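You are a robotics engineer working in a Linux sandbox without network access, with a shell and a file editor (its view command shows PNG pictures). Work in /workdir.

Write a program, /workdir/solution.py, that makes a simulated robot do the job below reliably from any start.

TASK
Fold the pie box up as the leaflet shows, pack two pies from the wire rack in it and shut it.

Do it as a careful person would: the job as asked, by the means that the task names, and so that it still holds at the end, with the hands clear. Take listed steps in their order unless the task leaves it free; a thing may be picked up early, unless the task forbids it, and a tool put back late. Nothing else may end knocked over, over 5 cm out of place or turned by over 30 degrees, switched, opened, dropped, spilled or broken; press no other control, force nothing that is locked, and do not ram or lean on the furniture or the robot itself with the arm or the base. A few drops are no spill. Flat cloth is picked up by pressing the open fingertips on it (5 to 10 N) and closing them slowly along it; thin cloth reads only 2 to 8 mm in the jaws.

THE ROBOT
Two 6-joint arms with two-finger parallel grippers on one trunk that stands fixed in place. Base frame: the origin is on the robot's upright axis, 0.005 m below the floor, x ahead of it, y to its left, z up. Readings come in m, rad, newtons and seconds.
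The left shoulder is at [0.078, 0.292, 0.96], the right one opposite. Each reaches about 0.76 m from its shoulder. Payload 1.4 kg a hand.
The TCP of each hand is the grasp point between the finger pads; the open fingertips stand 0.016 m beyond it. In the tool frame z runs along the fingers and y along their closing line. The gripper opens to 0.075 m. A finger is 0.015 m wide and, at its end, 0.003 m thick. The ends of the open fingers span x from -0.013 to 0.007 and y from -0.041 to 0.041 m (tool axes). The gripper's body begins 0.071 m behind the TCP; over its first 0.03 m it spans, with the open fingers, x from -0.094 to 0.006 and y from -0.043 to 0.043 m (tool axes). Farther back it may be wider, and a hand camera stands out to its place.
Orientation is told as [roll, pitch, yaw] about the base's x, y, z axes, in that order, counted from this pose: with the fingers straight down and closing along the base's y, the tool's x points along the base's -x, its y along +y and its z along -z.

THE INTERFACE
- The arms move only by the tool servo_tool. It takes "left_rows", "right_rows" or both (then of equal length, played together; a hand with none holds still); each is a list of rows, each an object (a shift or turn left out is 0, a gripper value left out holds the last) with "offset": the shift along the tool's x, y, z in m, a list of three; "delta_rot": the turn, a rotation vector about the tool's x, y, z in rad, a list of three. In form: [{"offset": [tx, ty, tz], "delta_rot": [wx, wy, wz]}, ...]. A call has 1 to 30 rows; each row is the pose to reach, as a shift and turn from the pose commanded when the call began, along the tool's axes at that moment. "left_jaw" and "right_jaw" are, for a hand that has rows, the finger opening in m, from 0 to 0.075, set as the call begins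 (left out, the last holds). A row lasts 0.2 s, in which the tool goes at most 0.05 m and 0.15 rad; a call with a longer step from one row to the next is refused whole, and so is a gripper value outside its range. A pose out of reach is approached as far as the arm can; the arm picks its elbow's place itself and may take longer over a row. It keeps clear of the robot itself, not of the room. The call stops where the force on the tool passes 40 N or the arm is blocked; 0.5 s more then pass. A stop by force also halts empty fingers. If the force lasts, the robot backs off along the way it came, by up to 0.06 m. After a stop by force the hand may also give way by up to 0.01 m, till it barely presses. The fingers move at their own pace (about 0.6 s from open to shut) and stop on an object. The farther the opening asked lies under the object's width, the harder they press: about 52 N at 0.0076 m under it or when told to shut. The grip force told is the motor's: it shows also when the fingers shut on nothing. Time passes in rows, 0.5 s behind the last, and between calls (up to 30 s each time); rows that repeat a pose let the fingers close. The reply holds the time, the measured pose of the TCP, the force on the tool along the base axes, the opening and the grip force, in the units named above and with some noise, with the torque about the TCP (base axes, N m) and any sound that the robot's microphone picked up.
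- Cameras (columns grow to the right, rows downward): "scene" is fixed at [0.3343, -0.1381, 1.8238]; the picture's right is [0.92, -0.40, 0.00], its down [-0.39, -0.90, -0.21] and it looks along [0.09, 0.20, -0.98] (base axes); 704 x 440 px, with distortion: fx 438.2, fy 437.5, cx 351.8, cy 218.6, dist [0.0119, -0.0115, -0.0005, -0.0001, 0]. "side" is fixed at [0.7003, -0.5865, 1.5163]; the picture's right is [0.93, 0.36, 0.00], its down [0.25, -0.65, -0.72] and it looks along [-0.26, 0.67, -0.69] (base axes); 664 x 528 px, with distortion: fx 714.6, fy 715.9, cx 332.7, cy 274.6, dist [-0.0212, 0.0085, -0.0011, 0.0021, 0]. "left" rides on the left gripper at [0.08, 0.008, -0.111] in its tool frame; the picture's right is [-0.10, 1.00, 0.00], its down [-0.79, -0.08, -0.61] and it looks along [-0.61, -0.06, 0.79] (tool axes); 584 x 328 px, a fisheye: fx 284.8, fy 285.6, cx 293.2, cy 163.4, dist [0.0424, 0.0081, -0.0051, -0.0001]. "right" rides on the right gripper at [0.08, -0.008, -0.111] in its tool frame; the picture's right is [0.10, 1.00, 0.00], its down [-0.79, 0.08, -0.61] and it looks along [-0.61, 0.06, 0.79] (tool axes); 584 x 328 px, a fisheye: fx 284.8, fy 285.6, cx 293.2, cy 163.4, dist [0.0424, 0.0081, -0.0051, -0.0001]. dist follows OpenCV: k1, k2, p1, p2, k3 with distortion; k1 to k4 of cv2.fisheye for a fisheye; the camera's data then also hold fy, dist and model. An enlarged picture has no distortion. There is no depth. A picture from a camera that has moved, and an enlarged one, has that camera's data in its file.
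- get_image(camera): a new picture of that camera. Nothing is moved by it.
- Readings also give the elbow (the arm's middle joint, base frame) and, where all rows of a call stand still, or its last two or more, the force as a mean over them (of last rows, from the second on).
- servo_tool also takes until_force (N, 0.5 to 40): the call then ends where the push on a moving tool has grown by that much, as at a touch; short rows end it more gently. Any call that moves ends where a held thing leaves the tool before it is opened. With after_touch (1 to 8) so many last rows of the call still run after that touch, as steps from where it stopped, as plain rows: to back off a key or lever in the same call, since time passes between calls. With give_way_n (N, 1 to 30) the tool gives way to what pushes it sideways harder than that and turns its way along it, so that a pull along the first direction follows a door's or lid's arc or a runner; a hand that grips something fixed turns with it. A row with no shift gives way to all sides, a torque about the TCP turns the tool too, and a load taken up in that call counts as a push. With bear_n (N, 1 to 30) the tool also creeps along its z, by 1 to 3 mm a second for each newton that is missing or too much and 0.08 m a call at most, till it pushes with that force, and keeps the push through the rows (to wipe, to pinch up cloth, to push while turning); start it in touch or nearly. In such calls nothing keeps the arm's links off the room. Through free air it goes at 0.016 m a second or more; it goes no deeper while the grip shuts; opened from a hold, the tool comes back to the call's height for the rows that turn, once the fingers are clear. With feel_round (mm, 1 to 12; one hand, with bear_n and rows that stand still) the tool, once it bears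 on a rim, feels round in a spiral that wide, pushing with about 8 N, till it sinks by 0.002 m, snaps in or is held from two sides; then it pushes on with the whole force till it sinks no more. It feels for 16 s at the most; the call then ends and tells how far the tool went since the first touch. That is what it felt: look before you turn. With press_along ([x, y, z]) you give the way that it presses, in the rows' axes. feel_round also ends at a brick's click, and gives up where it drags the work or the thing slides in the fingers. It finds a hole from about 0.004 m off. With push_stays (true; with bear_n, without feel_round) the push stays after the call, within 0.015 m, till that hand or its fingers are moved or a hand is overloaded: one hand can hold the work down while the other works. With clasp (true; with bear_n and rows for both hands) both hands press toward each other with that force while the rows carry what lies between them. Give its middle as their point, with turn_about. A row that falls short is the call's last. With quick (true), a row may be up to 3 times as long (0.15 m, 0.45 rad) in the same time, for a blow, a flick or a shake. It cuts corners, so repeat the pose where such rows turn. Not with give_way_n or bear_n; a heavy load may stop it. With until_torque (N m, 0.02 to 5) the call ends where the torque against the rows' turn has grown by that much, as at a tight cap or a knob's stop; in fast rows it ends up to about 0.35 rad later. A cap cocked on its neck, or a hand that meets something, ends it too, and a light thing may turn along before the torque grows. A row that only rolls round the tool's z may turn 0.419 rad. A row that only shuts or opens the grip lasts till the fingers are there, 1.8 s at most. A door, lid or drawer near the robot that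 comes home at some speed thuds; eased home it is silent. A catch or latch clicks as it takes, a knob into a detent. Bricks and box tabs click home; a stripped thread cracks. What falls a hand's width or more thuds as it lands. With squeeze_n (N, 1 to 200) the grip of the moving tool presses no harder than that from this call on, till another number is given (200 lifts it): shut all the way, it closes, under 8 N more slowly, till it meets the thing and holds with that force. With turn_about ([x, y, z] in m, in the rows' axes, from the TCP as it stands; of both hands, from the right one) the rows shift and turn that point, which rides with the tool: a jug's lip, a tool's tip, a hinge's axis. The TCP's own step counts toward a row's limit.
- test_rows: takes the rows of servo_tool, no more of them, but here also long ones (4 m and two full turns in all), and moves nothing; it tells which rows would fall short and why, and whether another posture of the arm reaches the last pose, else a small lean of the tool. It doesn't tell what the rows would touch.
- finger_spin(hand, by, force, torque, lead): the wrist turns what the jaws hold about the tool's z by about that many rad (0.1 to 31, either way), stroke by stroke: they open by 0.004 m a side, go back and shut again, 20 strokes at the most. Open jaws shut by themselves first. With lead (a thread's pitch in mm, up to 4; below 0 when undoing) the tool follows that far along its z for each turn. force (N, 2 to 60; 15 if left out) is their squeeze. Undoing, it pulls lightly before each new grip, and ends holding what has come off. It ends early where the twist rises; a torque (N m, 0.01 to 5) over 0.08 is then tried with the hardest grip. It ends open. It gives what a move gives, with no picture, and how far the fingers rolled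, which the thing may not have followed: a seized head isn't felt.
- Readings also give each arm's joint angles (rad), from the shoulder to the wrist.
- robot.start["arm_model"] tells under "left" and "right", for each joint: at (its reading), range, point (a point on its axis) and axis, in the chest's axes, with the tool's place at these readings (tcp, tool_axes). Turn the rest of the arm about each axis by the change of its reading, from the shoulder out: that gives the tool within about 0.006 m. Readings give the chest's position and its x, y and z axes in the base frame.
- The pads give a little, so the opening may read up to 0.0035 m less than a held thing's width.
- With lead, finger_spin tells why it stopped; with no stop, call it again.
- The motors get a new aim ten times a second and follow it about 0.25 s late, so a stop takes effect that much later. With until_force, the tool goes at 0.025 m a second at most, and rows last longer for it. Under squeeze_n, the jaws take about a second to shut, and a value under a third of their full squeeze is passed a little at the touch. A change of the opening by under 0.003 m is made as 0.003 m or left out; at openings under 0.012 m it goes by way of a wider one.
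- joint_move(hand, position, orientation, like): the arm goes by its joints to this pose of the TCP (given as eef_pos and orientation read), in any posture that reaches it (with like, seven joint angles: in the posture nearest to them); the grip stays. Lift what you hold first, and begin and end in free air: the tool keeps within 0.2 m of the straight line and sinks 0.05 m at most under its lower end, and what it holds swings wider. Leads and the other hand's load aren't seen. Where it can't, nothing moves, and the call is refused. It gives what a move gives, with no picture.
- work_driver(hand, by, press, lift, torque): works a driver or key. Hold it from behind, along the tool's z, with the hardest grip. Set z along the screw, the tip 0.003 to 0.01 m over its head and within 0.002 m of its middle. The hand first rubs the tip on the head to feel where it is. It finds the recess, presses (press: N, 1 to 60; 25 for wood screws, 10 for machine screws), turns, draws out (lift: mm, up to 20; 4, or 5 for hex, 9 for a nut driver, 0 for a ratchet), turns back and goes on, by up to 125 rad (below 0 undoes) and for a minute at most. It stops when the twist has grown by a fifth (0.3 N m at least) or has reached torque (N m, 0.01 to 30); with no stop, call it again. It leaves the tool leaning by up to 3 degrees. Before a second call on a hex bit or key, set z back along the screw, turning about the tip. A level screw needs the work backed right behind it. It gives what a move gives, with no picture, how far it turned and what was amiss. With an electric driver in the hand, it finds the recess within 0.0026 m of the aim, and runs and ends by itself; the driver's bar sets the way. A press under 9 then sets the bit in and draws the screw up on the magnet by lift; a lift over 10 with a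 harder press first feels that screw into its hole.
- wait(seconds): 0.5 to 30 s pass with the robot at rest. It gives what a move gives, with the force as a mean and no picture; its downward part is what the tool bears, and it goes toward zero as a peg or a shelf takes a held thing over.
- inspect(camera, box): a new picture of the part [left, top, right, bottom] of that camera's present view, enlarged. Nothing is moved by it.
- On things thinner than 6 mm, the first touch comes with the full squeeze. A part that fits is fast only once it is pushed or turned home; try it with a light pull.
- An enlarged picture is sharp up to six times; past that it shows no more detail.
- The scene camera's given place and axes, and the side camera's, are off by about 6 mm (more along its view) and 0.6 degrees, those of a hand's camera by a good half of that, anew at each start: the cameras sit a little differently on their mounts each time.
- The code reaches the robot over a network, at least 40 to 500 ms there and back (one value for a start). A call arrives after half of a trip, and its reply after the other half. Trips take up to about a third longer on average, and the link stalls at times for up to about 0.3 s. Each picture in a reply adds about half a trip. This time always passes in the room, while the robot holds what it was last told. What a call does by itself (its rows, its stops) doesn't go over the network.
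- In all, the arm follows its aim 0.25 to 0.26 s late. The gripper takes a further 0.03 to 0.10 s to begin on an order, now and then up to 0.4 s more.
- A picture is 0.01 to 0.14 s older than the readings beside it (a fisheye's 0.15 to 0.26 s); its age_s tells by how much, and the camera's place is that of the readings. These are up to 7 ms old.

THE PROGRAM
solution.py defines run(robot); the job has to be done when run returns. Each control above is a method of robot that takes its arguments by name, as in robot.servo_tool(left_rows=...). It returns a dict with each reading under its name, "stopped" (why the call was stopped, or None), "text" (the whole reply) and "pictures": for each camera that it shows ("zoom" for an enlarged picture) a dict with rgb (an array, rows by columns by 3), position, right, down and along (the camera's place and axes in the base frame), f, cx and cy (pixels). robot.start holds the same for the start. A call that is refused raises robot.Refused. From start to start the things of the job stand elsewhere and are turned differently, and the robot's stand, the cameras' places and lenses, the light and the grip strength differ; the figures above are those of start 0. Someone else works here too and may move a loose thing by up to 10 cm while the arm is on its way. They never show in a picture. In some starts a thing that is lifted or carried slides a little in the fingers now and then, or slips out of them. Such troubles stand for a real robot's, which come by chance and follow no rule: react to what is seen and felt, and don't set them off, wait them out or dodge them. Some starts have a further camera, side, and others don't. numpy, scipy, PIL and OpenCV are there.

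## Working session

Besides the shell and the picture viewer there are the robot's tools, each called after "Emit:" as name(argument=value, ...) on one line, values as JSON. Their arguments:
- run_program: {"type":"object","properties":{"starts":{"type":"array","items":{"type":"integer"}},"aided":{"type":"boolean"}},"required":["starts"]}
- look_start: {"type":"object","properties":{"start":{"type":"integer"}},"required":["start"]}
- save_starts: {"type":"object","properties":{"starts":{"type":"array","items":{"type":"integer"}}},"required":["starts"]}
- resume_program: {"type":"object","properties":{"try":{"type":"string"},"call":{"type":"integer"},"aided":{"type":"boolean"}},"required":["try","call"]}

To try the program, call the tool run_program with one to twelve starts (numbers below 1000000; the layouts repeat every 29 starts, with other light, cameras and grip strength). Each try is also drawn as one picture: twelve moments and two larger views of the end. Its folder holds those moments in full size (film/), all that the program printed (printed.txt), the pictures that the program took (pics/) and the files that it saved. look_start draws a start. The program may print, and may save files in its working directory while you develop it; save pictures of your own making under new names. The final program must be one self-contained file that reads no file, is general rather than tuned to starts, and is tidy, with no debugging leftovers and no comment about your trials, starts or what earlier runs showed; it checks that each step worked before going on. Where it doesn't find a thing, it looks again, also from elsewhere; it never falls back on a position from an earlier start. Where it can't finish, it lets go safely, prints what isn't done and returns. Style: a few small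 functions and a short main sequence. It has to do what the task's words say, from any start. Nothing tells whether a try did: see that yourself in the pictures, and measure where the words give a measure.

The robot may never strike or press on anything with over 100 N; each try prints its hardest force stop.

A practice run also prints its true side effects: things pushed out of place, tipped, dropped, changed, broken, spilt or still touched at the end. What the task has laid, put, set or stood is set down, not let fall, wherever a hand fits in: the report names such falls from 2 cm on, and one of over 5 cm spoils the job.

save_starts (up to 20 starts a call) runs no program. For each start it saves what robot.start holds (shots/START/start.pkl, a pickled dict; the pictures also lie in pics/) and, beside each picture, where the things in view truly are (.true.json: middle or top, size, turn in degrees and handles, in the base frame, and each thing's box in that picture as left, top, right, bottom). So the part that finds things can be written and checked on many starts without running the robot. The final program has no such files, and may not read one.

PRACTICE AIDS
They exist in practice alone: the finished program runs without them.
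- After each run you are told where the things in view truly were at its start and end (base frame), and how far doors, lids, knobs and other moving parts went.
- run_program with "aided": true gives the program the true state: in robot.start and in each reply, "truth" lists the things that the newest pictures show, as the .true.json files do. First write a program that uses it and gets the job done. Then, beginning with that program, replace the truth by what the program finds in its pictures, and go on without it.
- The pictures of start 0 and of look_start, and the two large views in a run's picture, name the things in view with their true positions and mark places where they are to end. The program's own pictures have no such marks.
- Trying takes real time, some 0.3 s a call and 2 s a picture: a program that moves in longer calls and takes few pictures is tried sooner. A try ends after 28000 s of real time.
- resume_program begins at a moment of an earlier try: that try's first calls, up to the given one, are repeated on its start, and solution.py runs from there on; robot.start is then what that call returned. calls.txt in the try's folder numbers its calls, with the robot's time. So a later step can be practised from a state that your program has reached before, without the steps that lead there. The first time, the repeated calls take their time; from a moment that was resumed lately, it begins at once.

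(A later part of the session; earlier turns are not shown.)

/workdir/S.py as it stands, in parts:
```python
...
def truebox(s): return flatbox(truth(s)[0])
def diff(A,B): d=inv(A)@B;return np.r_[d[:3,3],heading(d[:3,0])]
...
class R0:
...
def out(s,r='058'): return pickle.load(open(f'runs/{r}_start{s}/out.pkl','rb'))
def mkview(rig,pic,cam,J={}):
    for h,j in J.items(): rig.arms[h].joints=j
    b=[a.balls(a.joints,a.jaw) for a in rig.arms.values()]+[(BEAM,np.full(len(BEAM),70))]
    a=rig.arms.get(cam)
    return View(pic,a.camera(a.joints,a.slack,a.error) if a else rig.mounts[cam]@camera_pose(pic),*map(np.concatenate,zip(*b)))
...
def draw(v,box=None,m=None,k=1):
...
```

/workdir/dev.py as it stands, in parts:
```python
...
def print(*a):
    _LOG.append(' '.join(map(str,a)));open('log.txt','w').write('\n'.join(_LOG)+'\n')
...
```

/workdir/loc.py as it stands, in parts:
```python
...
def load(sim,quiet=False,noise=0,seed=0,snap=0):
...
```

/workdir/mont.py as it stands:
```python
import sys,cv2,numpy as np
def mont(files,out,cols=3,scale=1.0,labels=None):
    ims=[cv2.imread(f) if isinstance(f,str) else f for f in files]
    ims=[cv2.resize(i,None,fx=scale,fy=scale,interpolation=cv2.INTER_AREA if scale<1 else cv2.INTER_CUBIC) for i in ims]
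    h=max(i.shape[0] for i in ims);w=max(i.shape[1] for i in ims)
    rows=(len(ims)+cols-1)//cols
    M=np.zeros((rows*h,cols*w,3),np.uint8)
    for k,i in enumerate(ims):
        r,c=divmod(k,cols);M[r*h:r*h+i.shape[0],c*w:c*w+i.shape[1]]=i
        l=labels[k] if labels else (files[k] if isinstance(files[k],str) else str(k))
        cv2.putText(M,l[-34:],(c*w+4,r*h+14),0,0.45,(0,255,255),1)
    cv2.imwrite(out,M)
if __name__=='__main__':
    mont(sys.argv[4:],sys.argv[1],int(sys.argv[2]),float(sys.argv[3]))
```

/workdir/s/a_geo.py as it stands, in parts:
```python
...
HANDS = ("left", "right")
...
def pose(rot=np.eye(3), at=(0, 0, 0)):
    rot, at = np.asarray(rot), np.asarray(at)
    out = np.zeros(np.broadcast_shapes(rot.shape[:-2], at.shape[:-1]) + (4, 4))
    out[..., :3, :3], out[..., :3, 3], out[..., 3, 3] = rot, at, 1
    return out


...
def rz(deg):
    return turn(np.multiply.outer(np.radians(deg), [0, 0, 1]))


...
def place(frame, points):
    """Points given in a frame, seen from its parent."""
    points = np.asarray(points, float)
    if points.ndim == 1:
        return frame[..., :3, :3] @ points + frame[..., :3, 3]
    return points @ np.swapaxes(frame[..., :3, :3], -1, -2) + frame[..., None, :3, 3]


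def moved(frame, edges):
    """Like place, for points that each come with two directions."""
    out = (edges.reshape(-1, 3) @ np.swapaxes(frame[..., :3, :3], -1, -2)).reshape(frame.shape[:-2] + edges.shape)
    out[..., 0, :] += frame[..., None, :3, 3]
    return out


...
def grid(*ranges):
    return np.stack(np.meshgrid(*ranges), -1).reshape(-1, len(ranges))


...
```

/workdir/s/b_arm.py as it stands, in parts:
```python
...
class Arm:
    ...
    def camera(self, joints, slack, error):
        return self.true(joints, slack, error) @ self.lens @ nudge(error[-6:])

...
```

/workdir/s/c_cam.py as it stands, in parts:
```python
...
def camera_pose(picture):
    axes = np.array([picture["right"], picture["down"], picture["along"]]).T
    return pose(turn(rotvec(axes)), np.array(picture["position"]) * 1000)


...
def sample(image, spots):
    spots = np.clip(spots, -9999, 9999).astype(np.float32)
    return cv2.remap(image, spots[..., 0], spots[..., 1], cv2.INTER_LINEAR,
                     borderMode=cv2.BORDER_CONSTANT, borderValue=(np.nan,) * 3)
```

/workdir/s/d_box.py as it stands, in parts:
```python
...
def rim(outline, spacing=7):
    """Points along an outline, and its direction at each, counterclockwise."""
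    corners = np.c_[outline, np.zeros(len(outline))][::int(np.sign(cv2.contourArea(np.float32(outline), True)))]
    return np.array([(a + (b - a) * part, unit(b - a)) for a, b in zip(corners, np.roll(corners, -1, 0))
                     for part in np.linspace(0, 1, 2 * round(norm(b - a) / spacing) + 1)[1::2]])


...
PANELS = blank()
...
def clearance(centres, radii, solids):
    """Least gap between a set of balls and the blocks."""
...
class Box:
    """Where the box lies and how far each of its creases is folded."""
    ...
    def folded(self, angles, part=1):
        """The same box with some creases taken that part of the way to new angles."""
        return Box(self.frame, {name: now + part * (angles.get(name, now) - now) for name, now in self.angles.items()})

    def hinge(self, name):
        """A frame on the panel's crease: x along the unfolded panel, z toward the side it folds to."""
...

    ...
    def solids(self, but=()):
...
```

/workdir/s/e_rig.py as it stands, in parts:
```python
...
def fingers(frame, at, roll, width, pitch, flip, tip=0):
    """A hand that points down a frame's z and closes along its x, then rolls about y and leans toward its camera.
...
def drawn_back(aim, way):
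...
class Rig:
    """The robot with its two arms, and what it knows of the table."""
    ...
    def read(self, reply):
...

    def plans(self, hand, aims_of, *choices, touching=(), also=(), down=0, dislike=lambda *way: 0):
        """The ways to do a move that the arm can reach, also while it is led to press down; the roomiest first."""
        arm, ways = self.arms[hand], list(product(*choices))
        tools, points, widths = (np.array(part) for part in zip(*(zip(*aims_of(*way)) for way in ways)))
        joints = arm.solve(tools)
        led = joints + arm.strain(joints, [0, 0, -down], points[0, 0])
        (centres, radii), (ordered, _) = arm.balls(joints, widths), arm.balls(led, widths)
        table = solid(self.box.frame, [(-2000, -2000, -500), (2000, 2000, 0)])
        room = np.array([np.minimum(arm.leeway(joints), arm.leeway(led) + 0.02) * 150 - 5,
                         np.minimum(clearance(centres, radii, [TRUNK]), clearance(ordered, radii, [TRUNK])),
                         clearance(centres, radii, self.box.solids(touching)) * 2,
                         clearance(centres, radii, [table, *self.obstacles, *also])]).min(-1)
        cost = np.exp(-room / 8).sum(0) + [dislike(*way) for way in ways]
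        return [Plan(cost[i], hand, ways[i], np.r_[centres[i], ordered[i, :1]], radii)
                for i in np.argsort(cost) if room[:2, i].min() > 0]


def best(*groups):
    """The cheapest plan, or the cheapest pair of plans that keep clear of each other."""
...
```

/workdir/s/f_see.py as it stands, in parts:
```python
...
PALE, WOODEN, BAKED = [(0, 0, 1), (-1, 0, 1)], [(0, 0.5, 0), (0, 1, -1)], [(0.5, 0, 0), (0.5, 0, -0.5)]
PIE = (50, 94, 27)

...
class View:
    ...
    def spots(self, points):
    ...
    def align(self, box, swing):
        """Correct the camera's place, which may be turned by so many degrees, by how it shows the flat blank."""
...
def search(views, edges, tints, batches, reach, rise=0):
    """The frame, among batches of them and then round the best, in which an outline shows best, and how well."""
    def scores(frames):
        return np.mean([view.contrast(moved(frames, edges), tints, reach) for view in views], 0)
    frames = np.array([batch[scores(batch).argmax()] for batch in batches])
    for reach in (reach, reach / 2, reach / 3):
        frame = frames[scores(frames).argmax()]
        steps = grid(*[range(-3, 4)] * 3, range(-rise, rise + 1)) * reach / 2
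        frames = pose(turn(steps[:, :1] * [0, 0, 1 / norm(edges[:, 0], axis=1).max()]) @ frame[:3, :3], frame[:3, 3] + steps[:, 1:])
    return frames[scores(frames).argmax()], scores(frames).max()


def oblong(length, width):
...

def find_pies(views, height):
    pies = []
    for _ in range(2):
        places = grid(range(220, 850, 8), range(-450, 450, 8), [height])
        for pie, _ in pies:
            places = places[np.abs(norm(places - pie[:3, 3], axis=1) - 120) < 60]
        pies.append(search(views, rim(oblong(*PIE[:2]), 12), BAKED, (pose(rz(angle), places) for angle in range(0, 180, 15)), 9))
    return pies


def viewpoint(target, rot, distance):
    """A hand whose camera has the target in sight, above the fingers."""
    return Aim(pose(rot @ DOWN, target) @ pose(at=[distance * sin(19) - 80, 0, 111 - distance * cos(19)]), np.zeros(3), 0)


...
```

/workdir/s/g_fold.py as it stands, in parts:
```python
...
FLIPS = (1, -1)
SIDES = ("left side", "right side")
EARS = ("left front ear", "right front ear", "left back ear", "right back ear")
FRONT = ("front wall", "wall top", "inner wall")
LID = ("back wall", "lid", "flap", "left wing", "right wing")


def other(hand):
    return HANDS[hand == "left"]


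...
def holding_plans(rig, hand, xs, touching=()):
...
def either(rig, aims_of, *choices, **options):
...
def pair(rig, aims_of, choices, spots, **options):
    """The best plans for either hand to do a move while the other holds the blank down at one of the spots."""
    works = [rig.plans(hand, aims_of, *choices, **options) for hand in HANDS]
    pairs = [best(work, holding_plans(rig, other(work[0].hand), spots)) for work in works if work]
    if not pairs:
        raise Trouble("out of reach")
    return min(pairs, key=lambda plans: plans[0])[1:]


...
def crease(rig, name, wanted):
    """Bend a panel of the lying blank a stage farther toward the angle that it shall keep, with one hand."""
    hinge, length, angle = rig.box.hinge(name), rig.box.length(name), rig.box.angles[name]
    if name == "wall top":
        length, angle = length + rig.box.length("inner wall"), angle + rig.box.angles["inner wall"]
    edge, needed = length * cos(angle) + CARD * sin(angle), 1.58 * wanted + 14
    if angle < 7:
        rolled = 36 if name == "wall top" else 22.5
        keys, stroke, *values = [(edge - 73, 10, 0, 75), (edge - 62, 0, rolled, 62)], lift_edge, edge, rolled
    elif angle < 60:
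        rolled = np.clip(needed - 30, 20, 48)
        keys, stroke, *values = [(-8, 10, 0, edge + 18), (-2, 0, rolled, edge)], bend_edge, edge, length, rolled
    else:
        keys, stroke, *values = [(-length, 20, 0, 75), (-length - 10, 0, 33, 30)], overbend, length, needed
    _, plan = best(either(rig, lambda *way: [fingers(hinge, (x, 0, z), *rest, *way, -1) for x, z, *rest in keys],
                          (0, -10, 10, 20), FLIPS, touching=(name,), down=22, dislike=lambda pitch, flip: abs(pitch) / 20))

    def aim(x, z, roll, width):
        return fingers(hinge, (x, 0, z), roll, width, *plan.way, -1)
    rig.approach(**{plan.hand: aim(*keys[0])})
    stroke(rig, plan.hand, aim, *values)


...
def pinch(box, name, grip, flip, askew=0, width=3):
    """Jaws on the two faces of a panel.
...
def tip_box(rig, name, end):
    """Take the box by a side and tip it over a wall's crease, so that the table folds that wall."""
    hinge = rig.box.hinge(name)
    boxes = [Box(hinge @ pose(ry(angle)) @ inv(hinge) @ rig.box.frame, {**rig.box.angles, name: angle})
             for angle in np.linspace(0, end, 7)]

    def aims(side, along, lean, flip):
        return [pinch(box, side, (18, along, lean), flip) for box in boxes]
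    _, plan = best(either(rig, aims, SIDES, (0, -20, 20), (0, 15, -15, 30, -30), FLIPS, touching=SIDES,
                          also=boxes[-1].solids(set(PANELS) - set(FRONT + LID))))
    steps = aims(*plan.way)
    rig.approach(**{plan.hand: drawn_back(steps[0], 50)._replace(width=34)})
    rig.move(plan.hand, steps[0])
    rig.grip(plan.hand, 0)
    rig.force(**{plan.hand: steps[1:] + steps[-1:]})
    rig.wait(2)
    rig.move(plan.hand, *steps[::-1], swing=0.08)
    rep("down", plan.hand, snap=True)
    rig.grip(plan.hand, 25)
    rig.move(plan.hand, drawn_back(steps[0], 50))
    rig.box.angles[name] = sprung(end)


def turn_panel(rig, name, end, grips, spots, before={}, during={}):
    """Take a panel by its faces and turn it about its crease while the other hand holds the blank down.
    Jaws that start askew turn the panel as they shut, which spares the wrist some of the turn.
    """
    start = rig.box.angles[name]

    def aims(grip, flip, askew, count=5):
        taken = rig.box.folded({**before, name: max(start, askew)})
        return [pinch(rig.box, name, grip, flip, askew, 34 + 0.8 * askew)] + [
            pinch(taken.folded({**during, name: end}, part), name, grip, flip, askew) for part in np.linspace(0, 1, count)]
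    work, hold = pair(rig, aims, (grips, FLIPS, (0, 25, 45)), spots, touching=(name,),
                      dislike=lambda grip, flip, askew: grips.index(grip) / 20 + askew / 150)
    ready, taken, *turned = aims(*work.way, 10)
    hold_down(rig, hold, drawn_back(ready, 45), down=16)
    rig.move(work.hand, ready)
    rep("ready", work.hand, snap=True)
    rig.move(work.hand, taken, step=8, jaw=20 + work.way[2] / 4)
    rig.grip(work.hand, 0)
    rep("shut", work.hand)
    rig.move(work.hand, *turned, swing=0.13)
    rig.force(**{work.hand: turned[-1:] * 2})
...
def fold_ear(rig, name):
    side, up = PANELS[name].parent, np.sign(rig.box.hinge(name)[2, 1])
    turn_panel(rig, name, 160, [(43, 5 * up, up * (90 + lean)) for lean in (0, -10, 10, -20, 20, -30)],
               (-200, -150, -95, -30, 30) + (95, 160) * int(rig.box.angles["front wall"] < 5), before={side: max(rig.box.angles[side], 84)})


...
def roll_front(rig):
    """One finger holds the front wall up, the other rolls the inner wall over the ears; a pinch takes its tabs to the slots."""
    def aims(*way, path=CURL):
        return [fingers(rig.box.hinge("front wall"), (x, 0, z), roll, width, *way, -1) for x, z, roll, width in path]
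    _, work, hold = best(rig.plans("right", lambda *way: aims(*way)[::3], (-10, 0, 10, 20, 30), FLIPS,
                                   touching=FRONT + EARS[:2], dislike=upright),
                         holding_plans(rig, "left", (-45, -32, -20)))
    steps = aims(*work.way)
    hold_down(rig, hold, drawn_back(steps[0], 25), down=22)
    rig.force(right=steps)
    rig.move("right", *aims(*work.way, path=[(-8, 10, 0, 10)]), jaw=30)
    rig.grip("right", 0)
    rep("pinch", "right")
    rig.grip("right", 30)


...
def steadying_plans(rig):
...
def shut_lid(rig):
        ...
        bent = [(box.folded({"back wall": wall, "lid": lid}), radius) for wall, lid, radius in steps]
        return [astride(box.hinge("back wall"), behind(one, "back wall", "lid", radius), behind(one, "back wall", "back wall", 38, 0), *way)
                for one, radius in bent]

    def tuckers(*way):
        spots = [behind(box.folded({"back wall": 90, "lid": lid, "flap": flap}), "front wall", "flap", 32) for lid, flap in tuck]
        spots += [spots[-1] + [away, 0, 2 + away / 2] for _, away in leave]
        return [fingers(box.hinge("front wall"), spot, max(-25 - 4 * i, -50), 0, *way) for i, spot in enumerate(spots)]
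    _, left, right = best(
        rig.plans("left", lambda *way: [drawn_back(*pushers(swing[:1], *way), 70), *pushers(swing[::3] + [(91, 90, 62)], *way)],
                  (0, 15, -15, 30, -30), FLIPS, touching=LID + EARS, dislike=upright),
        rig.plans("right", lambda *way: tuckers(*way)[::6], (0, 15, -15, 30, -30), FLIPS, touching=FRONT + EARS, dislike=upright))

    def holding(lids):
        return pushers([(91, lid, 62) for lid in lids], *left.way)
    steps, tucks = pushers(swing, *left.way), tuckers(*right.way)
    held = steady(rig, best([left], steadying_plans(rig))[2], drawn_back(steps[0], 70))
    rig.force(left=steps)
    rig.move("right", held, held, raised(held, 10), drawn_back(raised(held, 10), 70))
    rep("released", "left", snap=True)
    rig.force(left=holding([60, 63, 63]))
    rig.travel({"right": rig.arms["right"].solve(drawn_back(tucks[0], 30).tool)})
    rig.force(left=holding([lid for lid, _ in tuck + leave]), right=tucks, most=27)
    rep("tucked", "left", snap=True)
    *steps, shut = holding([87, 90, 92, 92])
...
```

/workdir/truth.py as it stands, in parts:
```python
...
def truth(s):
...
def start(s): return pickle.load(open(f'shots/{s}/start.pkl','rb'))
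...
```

View /workdir/v/a.jpg

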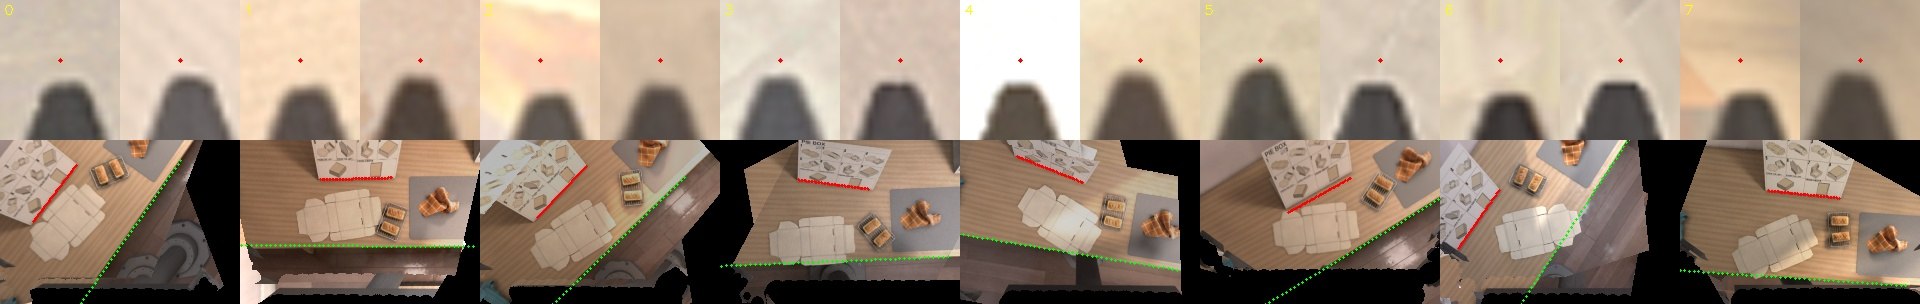

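View /workdir/v/b.jpg

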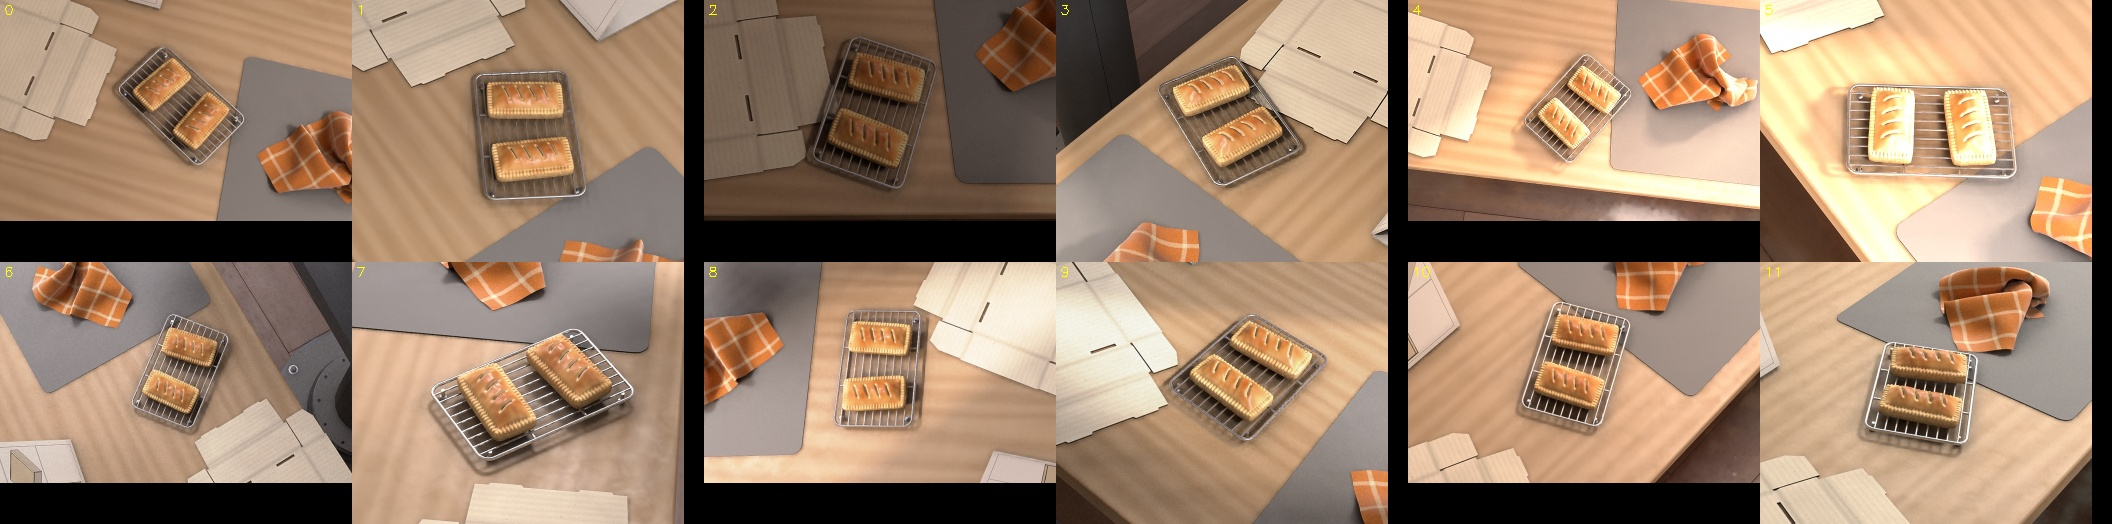

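```bash
cd /workdir
cat > x.py <<'E'
from S import *
for s in range(29):
    rig=Rig(R0(start(s)));T,pies=truth(s);B=truebox(s);rig.box=Box(pose(rz(-90),[350,600,B[2,3]]));o=[]
    for p in pies:
        pie=pose(rz(p['yaw']),np.array(p['centre'])*1000)
        def aims(roll,pitch,flip): return [drawn_back(fingers(pie,(0,0,2),roll,75,pitch,flip),-9)]
        P=either(rig,aims,(0,10,-10,20,-20,30,-30),range(-20,70,5),FLIPS,touching=list(PANELS)[1:],dislike=lambda r,p,f:abs(r)+abs(p)/10)
        o.append((P[0].hand[0],P[0].way[:2]) if P else None)
    print(s,o)
E
python3 x.py
```

```text
0 [('r', (0, 20)), ('r', (0, 15))]
1 [('r', (0, 0)), ('r', (0, 0))]
2 [('l', (0, 55)), ('l', (30, 60))]
3 [('r', (0, 0)), ('r', (0, 0))]
4 [('r', (0, 0)), ('r', (0, 0))]
5 [None, ('r', (10, -5))]
6 [('r', (0, 0)), ('r', (20, 0))]
7 [('r', (0, 25)), ('r', (-20, -10))]
8 [('r', (0, 0)), ('r', (0, 10))]
9 [('r', (0, 0)), ('r', (0, 0))]
10 [('r', (0, 0)), ('r', (0, 5))]
11 [('r', (0, 0)), ('r', (0, 0))]
12 [('r', (0, 0)), ('r', (0, 0))]
13 [('r', (20, 45)), ('r', (0, 45))]
14 [('r', (0, 0)), ('r', (0, 0))]
15 [('r', (0, 0)), ('r', (0, 0))]
16 [('l', (0, 60)), ('l', (0, 65))]
17 [('r', (0, 0)), ('r', (0, 0))]
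18 [('r', (20, 0)), ('r', (0, 0))]
19 [('r', (0, 0)), ('r', (0, 0))]
20 [('r', (0, 0)), ('r', (0, 0))]
21 [('r', (0, 55)), ('r', (0, 15))]
22 [('r', (0, 0)), ('r', (0, 0))]
23 [('r', (0, 0)), ('r', (0, 0))]
24 [('l', (0, 55)), None]
25 [('l', (0, 50)), ('l', (0, 60))]
26 [('l', (0, 50)), ('r', (0, 0))]
27 [('l', (0, 45)), ('l', (0, 40))]
28 [('r', (0, 0)), ('r', (0, 0))]
```

```bash
cd /workdir && cp -r s old/s_058 && python3 - <<'E'
s=open('s/g_fold.py').read()
s=s.replace("    return min(pairs, key=lambda plans: plans[0])[1:]","    return min(pairs, key=lambda plans: plans[0])")
s=s.replace('''    if name == "wall top":
        length, angle = length + rig.box.length("inner wall"), angle + rig.box.angles["inner wall"]
''','').replace('rolled = 36 if name == "wall top" else 22.5','rolled = 22.5')
s=s.replace('''    _, plan = best(either(rig, lambda *way: [fingers(hinge, (x, 0, z), *rest, *way, -1) for x, z, *rest in keys],
                          (0, -10, 10, 20), FLIPS, touching=(name,), down=22, dislike=lambda pitch, flip: abs(pitch) / 20))
''','''    cost, plan = best(either(rig, lambda *way: [fingers(hinge, (x, 0, z), *rest, *way, -1) for x, z, *rest in keys],
                             (0, -10, 10, 20), FLIPS, touching=(name,), down=22, dislike=lambda pitch, flip: abs(pitch) / 20))
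    yield cost
''')
s=s.replace('''    _, plan = best(either(rig, aims, SIDES, (0, -20, 20), (0, 15, -15, 30, -30), FLIPS, touching=SIDES,
                          also=boxes[-1].solids(set(PANELS) - set(FRONT + LID))))
''','''    cost, plan = best(either(rig, aims, SIDES, (0, -20, 20), (0, 15, -15, 30, -30, 40, -40), FLIPS, touching=SIDES, boxes=boxes))
    yield cost
''')
s=s.replace('''    work, hold = pair(rig, aims, (grips, FLIPS, (0, 25, 45)), spots, touching=(name,),
                      dislike=lambda grip, flip, askew: grips.index(grip) / 20 + askew / 150)
''','''    cost, work, hold = pair(rig, aims, (grips, FLIPS, (0, 25, 45)), spots, touching=(name,),
                            dislike=lambda grip, flip, askew: grips.index(grip) / len(grips) / 3 + askew / 150)
    yield cost
''')
s=s.replace("    turn_panel(rig, name, 160, [(43","    return turn_panel(rig, name, 160, [(43")
s=s.replace('''    _, work, hold = best(rig.plans("right", lambda *way: aims(*way)[::3], (-10, 0, 10, 20, 30), FLIPS,
                                   touching=FRONT + EARS[:2], dislike=upright),
                         holding_plans(rig, "left", (-45, -32, -20)))
''','''    cost, work, hold = best(rig.plans("right", lambda *way: aims(*way)[::3], (-10, 0, 10, 20, 30), FLIPS,
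                                      touching=FRONT + EARS[:2], dislike=upright),
                            holding_plans(rig, "left", (-45, -32, -20)))
    yield cost
''')
s=s.replace('''    _, left, right = best(
''','''    cost, left, right = best(
''').replace('''touching=FRONT + EARS, dislike=upright))

    def holding(''','''touching=FRONT + EARS, dislike=upright))
    more, _, hold = best([left], steadying_plans(rig))
    yield max(cost, more)

    def holding(''').replace("best([left], steadying_plans(rig))[2]","hold")
s=s.replace('''def other(hand)''','''WINGS = LID[3:]


def other(hand)''').replace('''"right wing")


WINGS''','''"right wing")
WINGS''')
open('s/g_fold.py','w').write(s)
s=open('s/e_rig.py').read()
s=s.replace("touching=(), also=(), down=0","touching=(), boxes=(), down=0").replace("*self.obstacles, *also]","*self.obstacles]")
s=s.replace('''        room = np.array([''','''        card = self.box.solids(touching)
        if boxes:       # the box changes from aim to aim
            card = [(np.array([box.solids(touching)[i][0] for box in boxes]), half) for i, (_, half) in enumerate(card)]
        room = np.array([''').replace("clearance(centres, radii, self.box.solids(touching)) * 2","clearance(centres, radii, card) * 2")
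s=s.replace('''        card = self.box.solids(touching)
        if boxes:       # the box changes from aim to aim
            card = [(np.array([box.solids(touching)[i][0] for box in boxes]), half) for i, (_, half) in enumerate(card)]
''','''        card = [(np.array([inward for inward, _ in each]), each[0][1]) for each in zip(*(box.solids(touching) for box in boxes or [self.box]))]
''')
open('s/e_rig.py','w').write(s)
E
cat > x.py <<'E'
import S
from S import *
from multiprocessing import Pool
last=[''];S.rep=lambda t,**k:last.__setitem__(0,t)
A0={**dict.fromkeys(SIDES,88),**dict.fromkeys(EARS,91),'front wall':90,'wall top':88,'inner wall':92}
def wing(rig,n):
    k=np.sign(PANELS[n].outward)
    grips=[(r,a*k,sd*k) for r,a,sd in[(22,0,0),(22,0,20),(22,0,-20),(22,5,40),(22,-5,-40),(26,10,55),(26,-10,-55),(30,10,70),(30,-10,-70),(35,10,90)]]
    return tp(rig,n,158,grips)
def tp(rig,name,end,grips):
    def aims(grip, flip, askew, count=5):
        taken = rig.box.folded({name: askew})
        return [pinch(rig.box, name, grip, flip, askew, 34 + 0.8 * askew)] + [pinch(taken.folded({name: end}, part), name, grip, flip, askew) for part in np.linspace(0, 1, count)]
    o=[]
    for h in HANDS:
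        P=rig.plans(h,aims,grips,FLIPS,(0,25,45),touching=(name,),dislike=lambda g,f,a:a/150)
        if P:
            H=holding_plans(rig,other(h),(-30,0,30))+(steadying_plans(rig) if h=='left' else [])
            c,w,hh=best(P,H);o.append('%s %.1f/%.1f %s %s'%(h[0],P[0].cost,c,np.hstack(w.way),np.array(hh.way)))
    yield ' ; '.join(o)
def one(c):
    rig=Rig(R0(start(1)));o=str(c)
    for nm,A,f in[('tip',{},lambda:tip_box(rig,'back wall',92)),('LW',{'back wall':47},lambda:wing(rig,'left wing')),('RW',{'back wall':47,'left wing':90},lambda:wing(rig,'right wing')),
      ('FL',{'back wall':47,'left wing':90,'right wing':90},lambda:tp(rig,'flap',105,[(20,0,s) for s in(0,20,-20,40,-40,60,-60)]))]:
        rig.box=Box(pose(rz(c[2]),[c[0],c[1],730]),{**A0,**A})
        try: r=next(f());o+='\n  '+nm+' '+(r if isinstance(r,str) else last[0])
        except Trouble: o+='\n  '+nm+' --'
    return o
for o in Pool(2).imap(one,[(350,130,-90),(350,30,-90),(400,100,-90),(380,150,-65),(330,-60,-90)]): print(o)
E
python3 x.py
```

```text
(350, 130, -90)
  tip plan 14.45 [('l', 14.45, ('right side', 0, -15, -1))]
  LW 
  RW l 25.7/25.9 [35 10 90 -1 45] [  0   0  90 -18  15]
  FL l 0.1/1.2 [20  0  0  1  0] [ 0 20 55]
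(350, 30, -90)
  tip plan 3.87 [('l', 3.87, ('left side', 20, 15, -1))]
  LW 
  RW 
  FL l 0.3/2.7 [20  0 20  1  0] [25 20 55]
(400, 100, -90)
  tip plan 16.10 [('l', 16.1, ('left side', 20, 40, -1))]
  LW 
  RW 
  FL l 0.0/0.3 [20  0 60  1  0] [ 0 20 55]
(380, 150, -65)
  tip plan 3.38 [('l', 3.38, ('right side', -20, -15, 1))]
  LW 
  RW 
  FL l 0.7/3.1 [20  0 20  1 25] [25  0 55]
(330, -60, -90)
  tip --
  LW 
  RW l 7.2/7.2 [30 10 70  1  0] [ 0  0 48]
  FL r 1.0/2913.0 [20  0 20 -1 45] [-30  35  45 -18   0]
```

```bash
cd /workdir && cat > x.py <<'E'
import S
from S import *
from multiprocessing import Pool
A0={**dict.fromkeys(SIDES,88),**dict.fromkeys(EARS,91),'front wall':90,'wall top':88,'inner wall':92}
def tp(rig,name,end):
    k=np.sign(rig.box.hinge(name)[2,1]);st=rig.box.angles[name]
    grips=[(r,a*k,sd*k) for r,a,sd in[(22,0,0),(22,5,30),(26,10,55),(30,10,70),(33,10,90),(35,10,105)]]
    def aims(grip, flip, askew, count=5):
        taken = rig.box.folded({name: max(st,askew)})
        r=pinch(rig.box, name, grip, flip, askew, 34 + 0.8 * max(askew-st,0))
        return [drawn_back(r,40),r] + [pinch(taken.folded({name: end}, part), name, grip, flip, askew) for part in np.linspace(0, 1, count)]
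    P=rig.plans('left',aims,grips,FLIPS,(0,st+25,st+45),touching=(name,'flap','lid'),dislike=lambda g,f,a:max(a-st,0)/150)
    return '%4.1f %-18s'%(min(P[0].cost,99),np.hstack(P[0].way)[2:].astype(int)) if P else ' --'+' '*20
def one(c):
    rig=Rig(R0(start(1)));o='%-18s'%str(c)
    for A,n,e in[({},'left wing',158),({'left wing':90},'right wing',158),({},'left wing',100),({'left wing':54},'left wing',158),({'left wing':90},'right wing',100),({'left wing':90,'right wing':54},'right wing',158)]:
        rig.box=Box(pose(rz(c[2]),[c[0],c[1],730]),{**A0,'back wall':45,**A});o+=tp(rig,n,e)
    return o
for o in Pool(2).imap(one,[(x,y,h) for h in(-90,-65,-40) for x in(360,430,500) for y in(0,90,180)]): print(o)
E
python3 x.py
```

```text
(360, 0, -90)      --                     --                     0.3 [-105    1   25]   0.2 [-70  -1  79]      0.0 [90  1  0]         0.2 [105  -1  79]     
(360, 90, -90)     --                     1.2 [90 -1 45]         0.3 [-105    1   25]   0.2 [-70  -1  79]      0.1 [90  1  0]         0.0 [90 -1  0]        
(360, 180, -90)    0.4 [-90   1  45]      0.9 [90 -1 45]         0.4 [-90   1  45]      0.1 [-90   1   0]      0.9 [90 -1 45]         0.3 [70 -1 79]        
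(430, 0, -90)      0.4 [-70  -1  45]      --                     0.0 [-105    1    0]   0.0 [-70  -1   0]      0.0 [105   1   0]      0.2 [90 -1 79]        
(430, 90, -90)     --                     --                     0.0 [-90   1   0]      0.3 [-70  -1  79]      --                     0.1 [90 -1  0]        
(430, 180, -90)    --                     --                     0.1 [-90   1   0]      --                     --                     0.4 [55 -1 99]        
(500, 0, -90)      --                     --                     0.0 [-90   1   0]      0.2 [-90  -1  79]      0.3 [105   1   0]      --                    
(500, 90, -90)     --                     --                     0.0 [-90   1   0]      0.3 [-90  -1  99]      --                     --                    
(500, 180, -90)    --                     --                     0.0 [-70   1   0]      0.7 [-90  -1  99]      --                     2.1 [30 -1 99]        
(360, 0, -65)      --                     0.1 [70  1  0]         --                     0.8 [-30  -1  99]      0.0 [70  1  0]         0.1 [70  1  0]        
(360, 90, -65)     --                     0.7 [70  1  0]         --                     1.1 [-30  -1  99]      0.0 [90  1  0]         0.2 [105  -1  79]     
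(360, 180, -65)    --                     --                     --                     2.2 [-30  -1  99]      0.0 [90  1  0]         0.1 [105  -1   0]     
(430, 0, -65)      --                     0.0 [70  1  0]         --                     0.1 [-70  -1   0]      0.0 [90  1  0]         0.0 [70  1  0]        
(430, 90, -65)     --                     1.1 [70  1 25]         --                     0.1 [-70  -1   0]      0.0 [90  1  0]         0.3 [105  -1  99]     
(430, 180, -65)    --                     --                     0.7 [-90   1  25]      0.1 [-70  -1   0]      0.0 [90  1  0]         0.2 [90 -1 79]        
(500, 0, -65)      0.2 [-90  -1  25]      0.7 [90  1  0]         0.2 [-90  -1  25]      0.0 [-90  -1   0]      0.0 [105   1   0]      0.1 [70  1  0]        
(500, 90, -65)     0.3 [-70  -1  45]      --                     0.3 [-55  -1  45]      0.0 [-70  -1   0]      0.0 [105   1   0]      0.3 [105  -1  99]     
(500, 180, -65)    0.4 [-70  -1  45]      --                     0.0 [-105    1    0]   0.0 [-70  -1   0]      0.0 [105   1   0]      0.2 [90 -1 79]        
(360, 0, -40)      --                     --                     --                     --                     0.1 [55  1  0]         --                    
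(360, 90, -40)     --                     --                     --                     --                     0.1 [55  1  0]         --                    
(360, 180, -40)    --                     --                     --                     --                     0.3 [55  1 25]         --                    
(430, 0, -40)      --                     0.0 [70  1  0]         --                     0.4 [-30  -1  99]      0.0 [55  1  0]         0.0 [70  1  0]        
(430, 90, -40)     --                     0.1 [70  1  0]         --                     0.1 [-30  -1   0]      0.0 [70  1  0]         0.1 [70  1  0]        
(430, 180, -40)    --                     0.3 [70  1  0]         --                     0.1 [-30  -1   0]      0.0 [70  1  0]         0.3 [70  1  0]        
(500, 0, -40)      0.4 [-55  -1  45]      0.0 [90  1  0]         0.4 [-55  -1  45]      0.0 [-70  -1   0]      0.0 [70  1  0]         0.0 [90  1  0]        
(500, 90, -40)     0.4 [-30  -1  45]      0.0 [90  1  0]         0.3 [-30  -1  45]      0.0 [-70  -1   0]      0.0 [90  1  0]         0.0 [90  1  0]        
(500, 180, -40)    0.4 [-55  -1  45]      0.0 [70  1  0]         0.3 [-30  -1  45]      0.0 [-70  -1   0]      0.0 [90  1  0]         0.0 [70  1  0]        
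```

```bash
cd /workdir && python3 - <<'E'
s=open('s/f_see.py').read()
a=s.index('def find_pies');b=s.index('def viewpoint')
s=s[:a]+'''def nearby(frame, shift, step, angles):
    places = place(frame, grid(*[np.arange(-shift, shift + 1, step)] * 2, [0]))
    return (pose(rz(angle) @ frame[:3, :3], places) for angle in angles)


def find_pair(views, box):
    """Two pies side by side, as they lie on the rack."""
    pair = np.concatenate([rim(oblong(*PIE) + (x, 0), 14) for x in (-44, 44)])
    return search(views, moved(pose(at=[0, 0, 27]), pair), BAKED, nearby(pose(at=[560, 0, box[2, 3]]), 500, 9, range(0, 180, 10)), 9)


def find_rack(views, frame, shift):
    """The rack's bright frame and wires."""
    wires = np.concatenate([rim(oblong(*RACK), 9), rim(oblong(*RACK) * [0.965, 0.945], 9) * [[1], [-1]]])
    return search(views, moved(pose(at=[0, 0, 10]), wires), STEEL, nearby(frame, shift, 3, np.arange(-shift, shift + 1, 5) / 2), 1.8)


def find_pie(views, frame, shift):
    return search(views, rim(oblong(*PIE)), BAKED, nearby(frame, shift, 5, range(0, 180, 8)), 7)


'''+s[b:]
s=s.replace("PIE = (50, 94, 27)","STEEL = [(0, 0, 0.7), (-2, 0, 2)]\nPIE, RACK = (50, 94), (189, 122)")
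s=s.replace('''    for reach in (reach, reach / 2, reach / 3):
        frame = frames[scores(frames).argmax()]
        steps = grid(*[range(-3, 4)] * 3, range(-rise, rise + 1)) * reach / 2
''','''    for step in (reach / 2, reach / 4, reach / 6):
        frame, reach = frames[scores(frames).argmax()], max(2 * step, 1.5)
        steps = grid(*[range(-3, 4)] * 3, range(-rise, rise + 1)) * step
''')
open('s/f_see.py','w').write(s)
E
cat > x.py <<'E'
from S import *
from multiprocessing import Pool
import warnings;warnings.simplefilter('ignore')
C=pickle.load(open('cal58.pkl','rb'))
def one(s):
    o=out(s);rig=Rig(R0(o['start']));B=truebox(s);rig.box=Box(B);txt=str(s);t=time.time()
    for p,c in zip(o['Z'],list(rig.mounts)):
        v=mkview(rig,p,c,o['J']);v.align(rig.box,2);rig.mounts[c]=v.camera@inv(camera_pose(p));txt+=' %s'%(v.camera-camera_pose(p))[:3,3].round()
    V,Z=[[mkview(rig,p,c,o['J']) for p,c in zip(o[k],rig.mounts)] for k in('V','ZP')]
    F,q=find_pair(V,B);R,qr=find_rack(Z,F,60);P=[find_pie(Z,R@pose(at=[x,0,27]),15) for x in(-44,44)]
    T=[pose(rz(p['yaw']),np.array(p['centre'])*1000) for p in o['pies']]
    def d(a,b): e=diff(a,b)[[0,1,3]];e[2]=(e[2]+90)%180-90;return e.round(1)
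    txt+=' pair %.2f rack %.2f %s'%(q,qr,d(F,R))+' '.join(' %.2f %s'%(q,min((d(x,p) for x in T),key=norm)) for p,q in P)+' t%.0f'%(time.time()-t)
    ims=[]
    for v in Z:
        im=draw(v)
        for e in[moved(R@pose(at=[0,0,10]),rim(oblong(*RACK)))]+[moved(p,rim(oblong(*PIE))) for p,_ in P]:
            for p in v.spots(e[:,0]): cv2.circle(im,np.int32(p+.5),2,(255,0,0),-1)
        ims.append(im)
    return txt,ims
R=Pool(2).map(one,C)
for r in R: print(r[0])
mont([i for r in R for i in r[1]],'v/a.jpg',6,.45)
E
python3 x.py
```

```text
2 [-3.  3. -9.] [-4.  9. -4.] pair 0.33 rack 0.73 [-2.7 -4.6  0. ] 0.51 [-1.8 -3.5 -0.5]  0.42 [-0.2 -2.1  1.8] t9
3 [-5.  5. -6.] [-2.  4. -2.] pair 0.25 rack 0.78 [-3.3  0.8 -0.5] 0.29 [-2.3  2.8 -3.3]  0.30 [-5.   2.8 -0.3] t12
5 [ -2.   0. -11.] [-2.  4.  1.] pair 0.12 rack 0.22 [ 51.  -30.4   0.2] 0.25 [  95.3 -123.6   49.7]  0.13 [ 192.1 -135.1  -43.9] t10
12 [ 11.   2. -13.] [-2. -1.  3.] pair 0.38 rack 0.74 [-4.1 -2.7 -0.3] 0.48 [-3.6 -2.4 -0.6]  0.36 [-2.9 -4.5 -1.4] t9
15 [ 2. -8. -8.] [ 4.  6. -4.] pair 0.16 rack 0.64 [ 2.2  2.3 -1.6] 0.25 [0.5 3.9 1.8]  0.20 [1.4 4.1 2.8] t9
21 [ -1.  -0. -17.] [ 6.  0. -6.] pair 0.29 rack 0.78 [-5.4 -0.1  0. ] 0.43 [-3.8  1.5  0.2]  0.34 [-4.6  1.7 -1.8] t10
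27 [-5. -0.  4.] [  5.   5. -10.] pair 0.33 rack 0.68 [ 1.6 -0.2  0.5] 0.42 [-2.2  3.3  1.5]  0.50 [-1.9  3.2  0.4] t10
30 [-12.   2.  -3.] [-0.  2. -6.] pair 0.37 rack 0.78 [-2.5 -5.1 -0.5] 0.35 [ 2.2 -6.  -0. ]  0.34 [ 0.7 -4.8  0.5] t10
```

```bash
cd /workdir && cat > y.py <<'E'
from S import *
ims=[]
for s in(5,15,3,30):
    o=out(s);rig=Rig(R0(o['start']));c=np.mean([p['centre'] for p in o['pies']],0)*1000
    for k in('V','ZP'):
      for p,n in zip(o[k],rig.mounts):
        v=mkview(rig,p,n,o['J']);X,Y=np.meshgrid(np.arange(-130,130,1.7),np.arange(-130,130,1.7));L=np.nan_to_num(sample(v.shade,v.spots(np.stack([X,Y,0*X],-1)+c)))
        g=lambda a:np.dstack([np.clip(a,0,255).astype(np.uint8)]*3)
        ims+=[np.clip(np.exp(L)-8,0,255).astype(np.uint8)[...,::-1],g((L[...,0]-L[...,2])*200),g((L[...,1]-L[...,2])*400)]
mont(ims,'v/a.jpg',12,labels=['']*99)
E
python3 y.py
```

```text
(no output)
```

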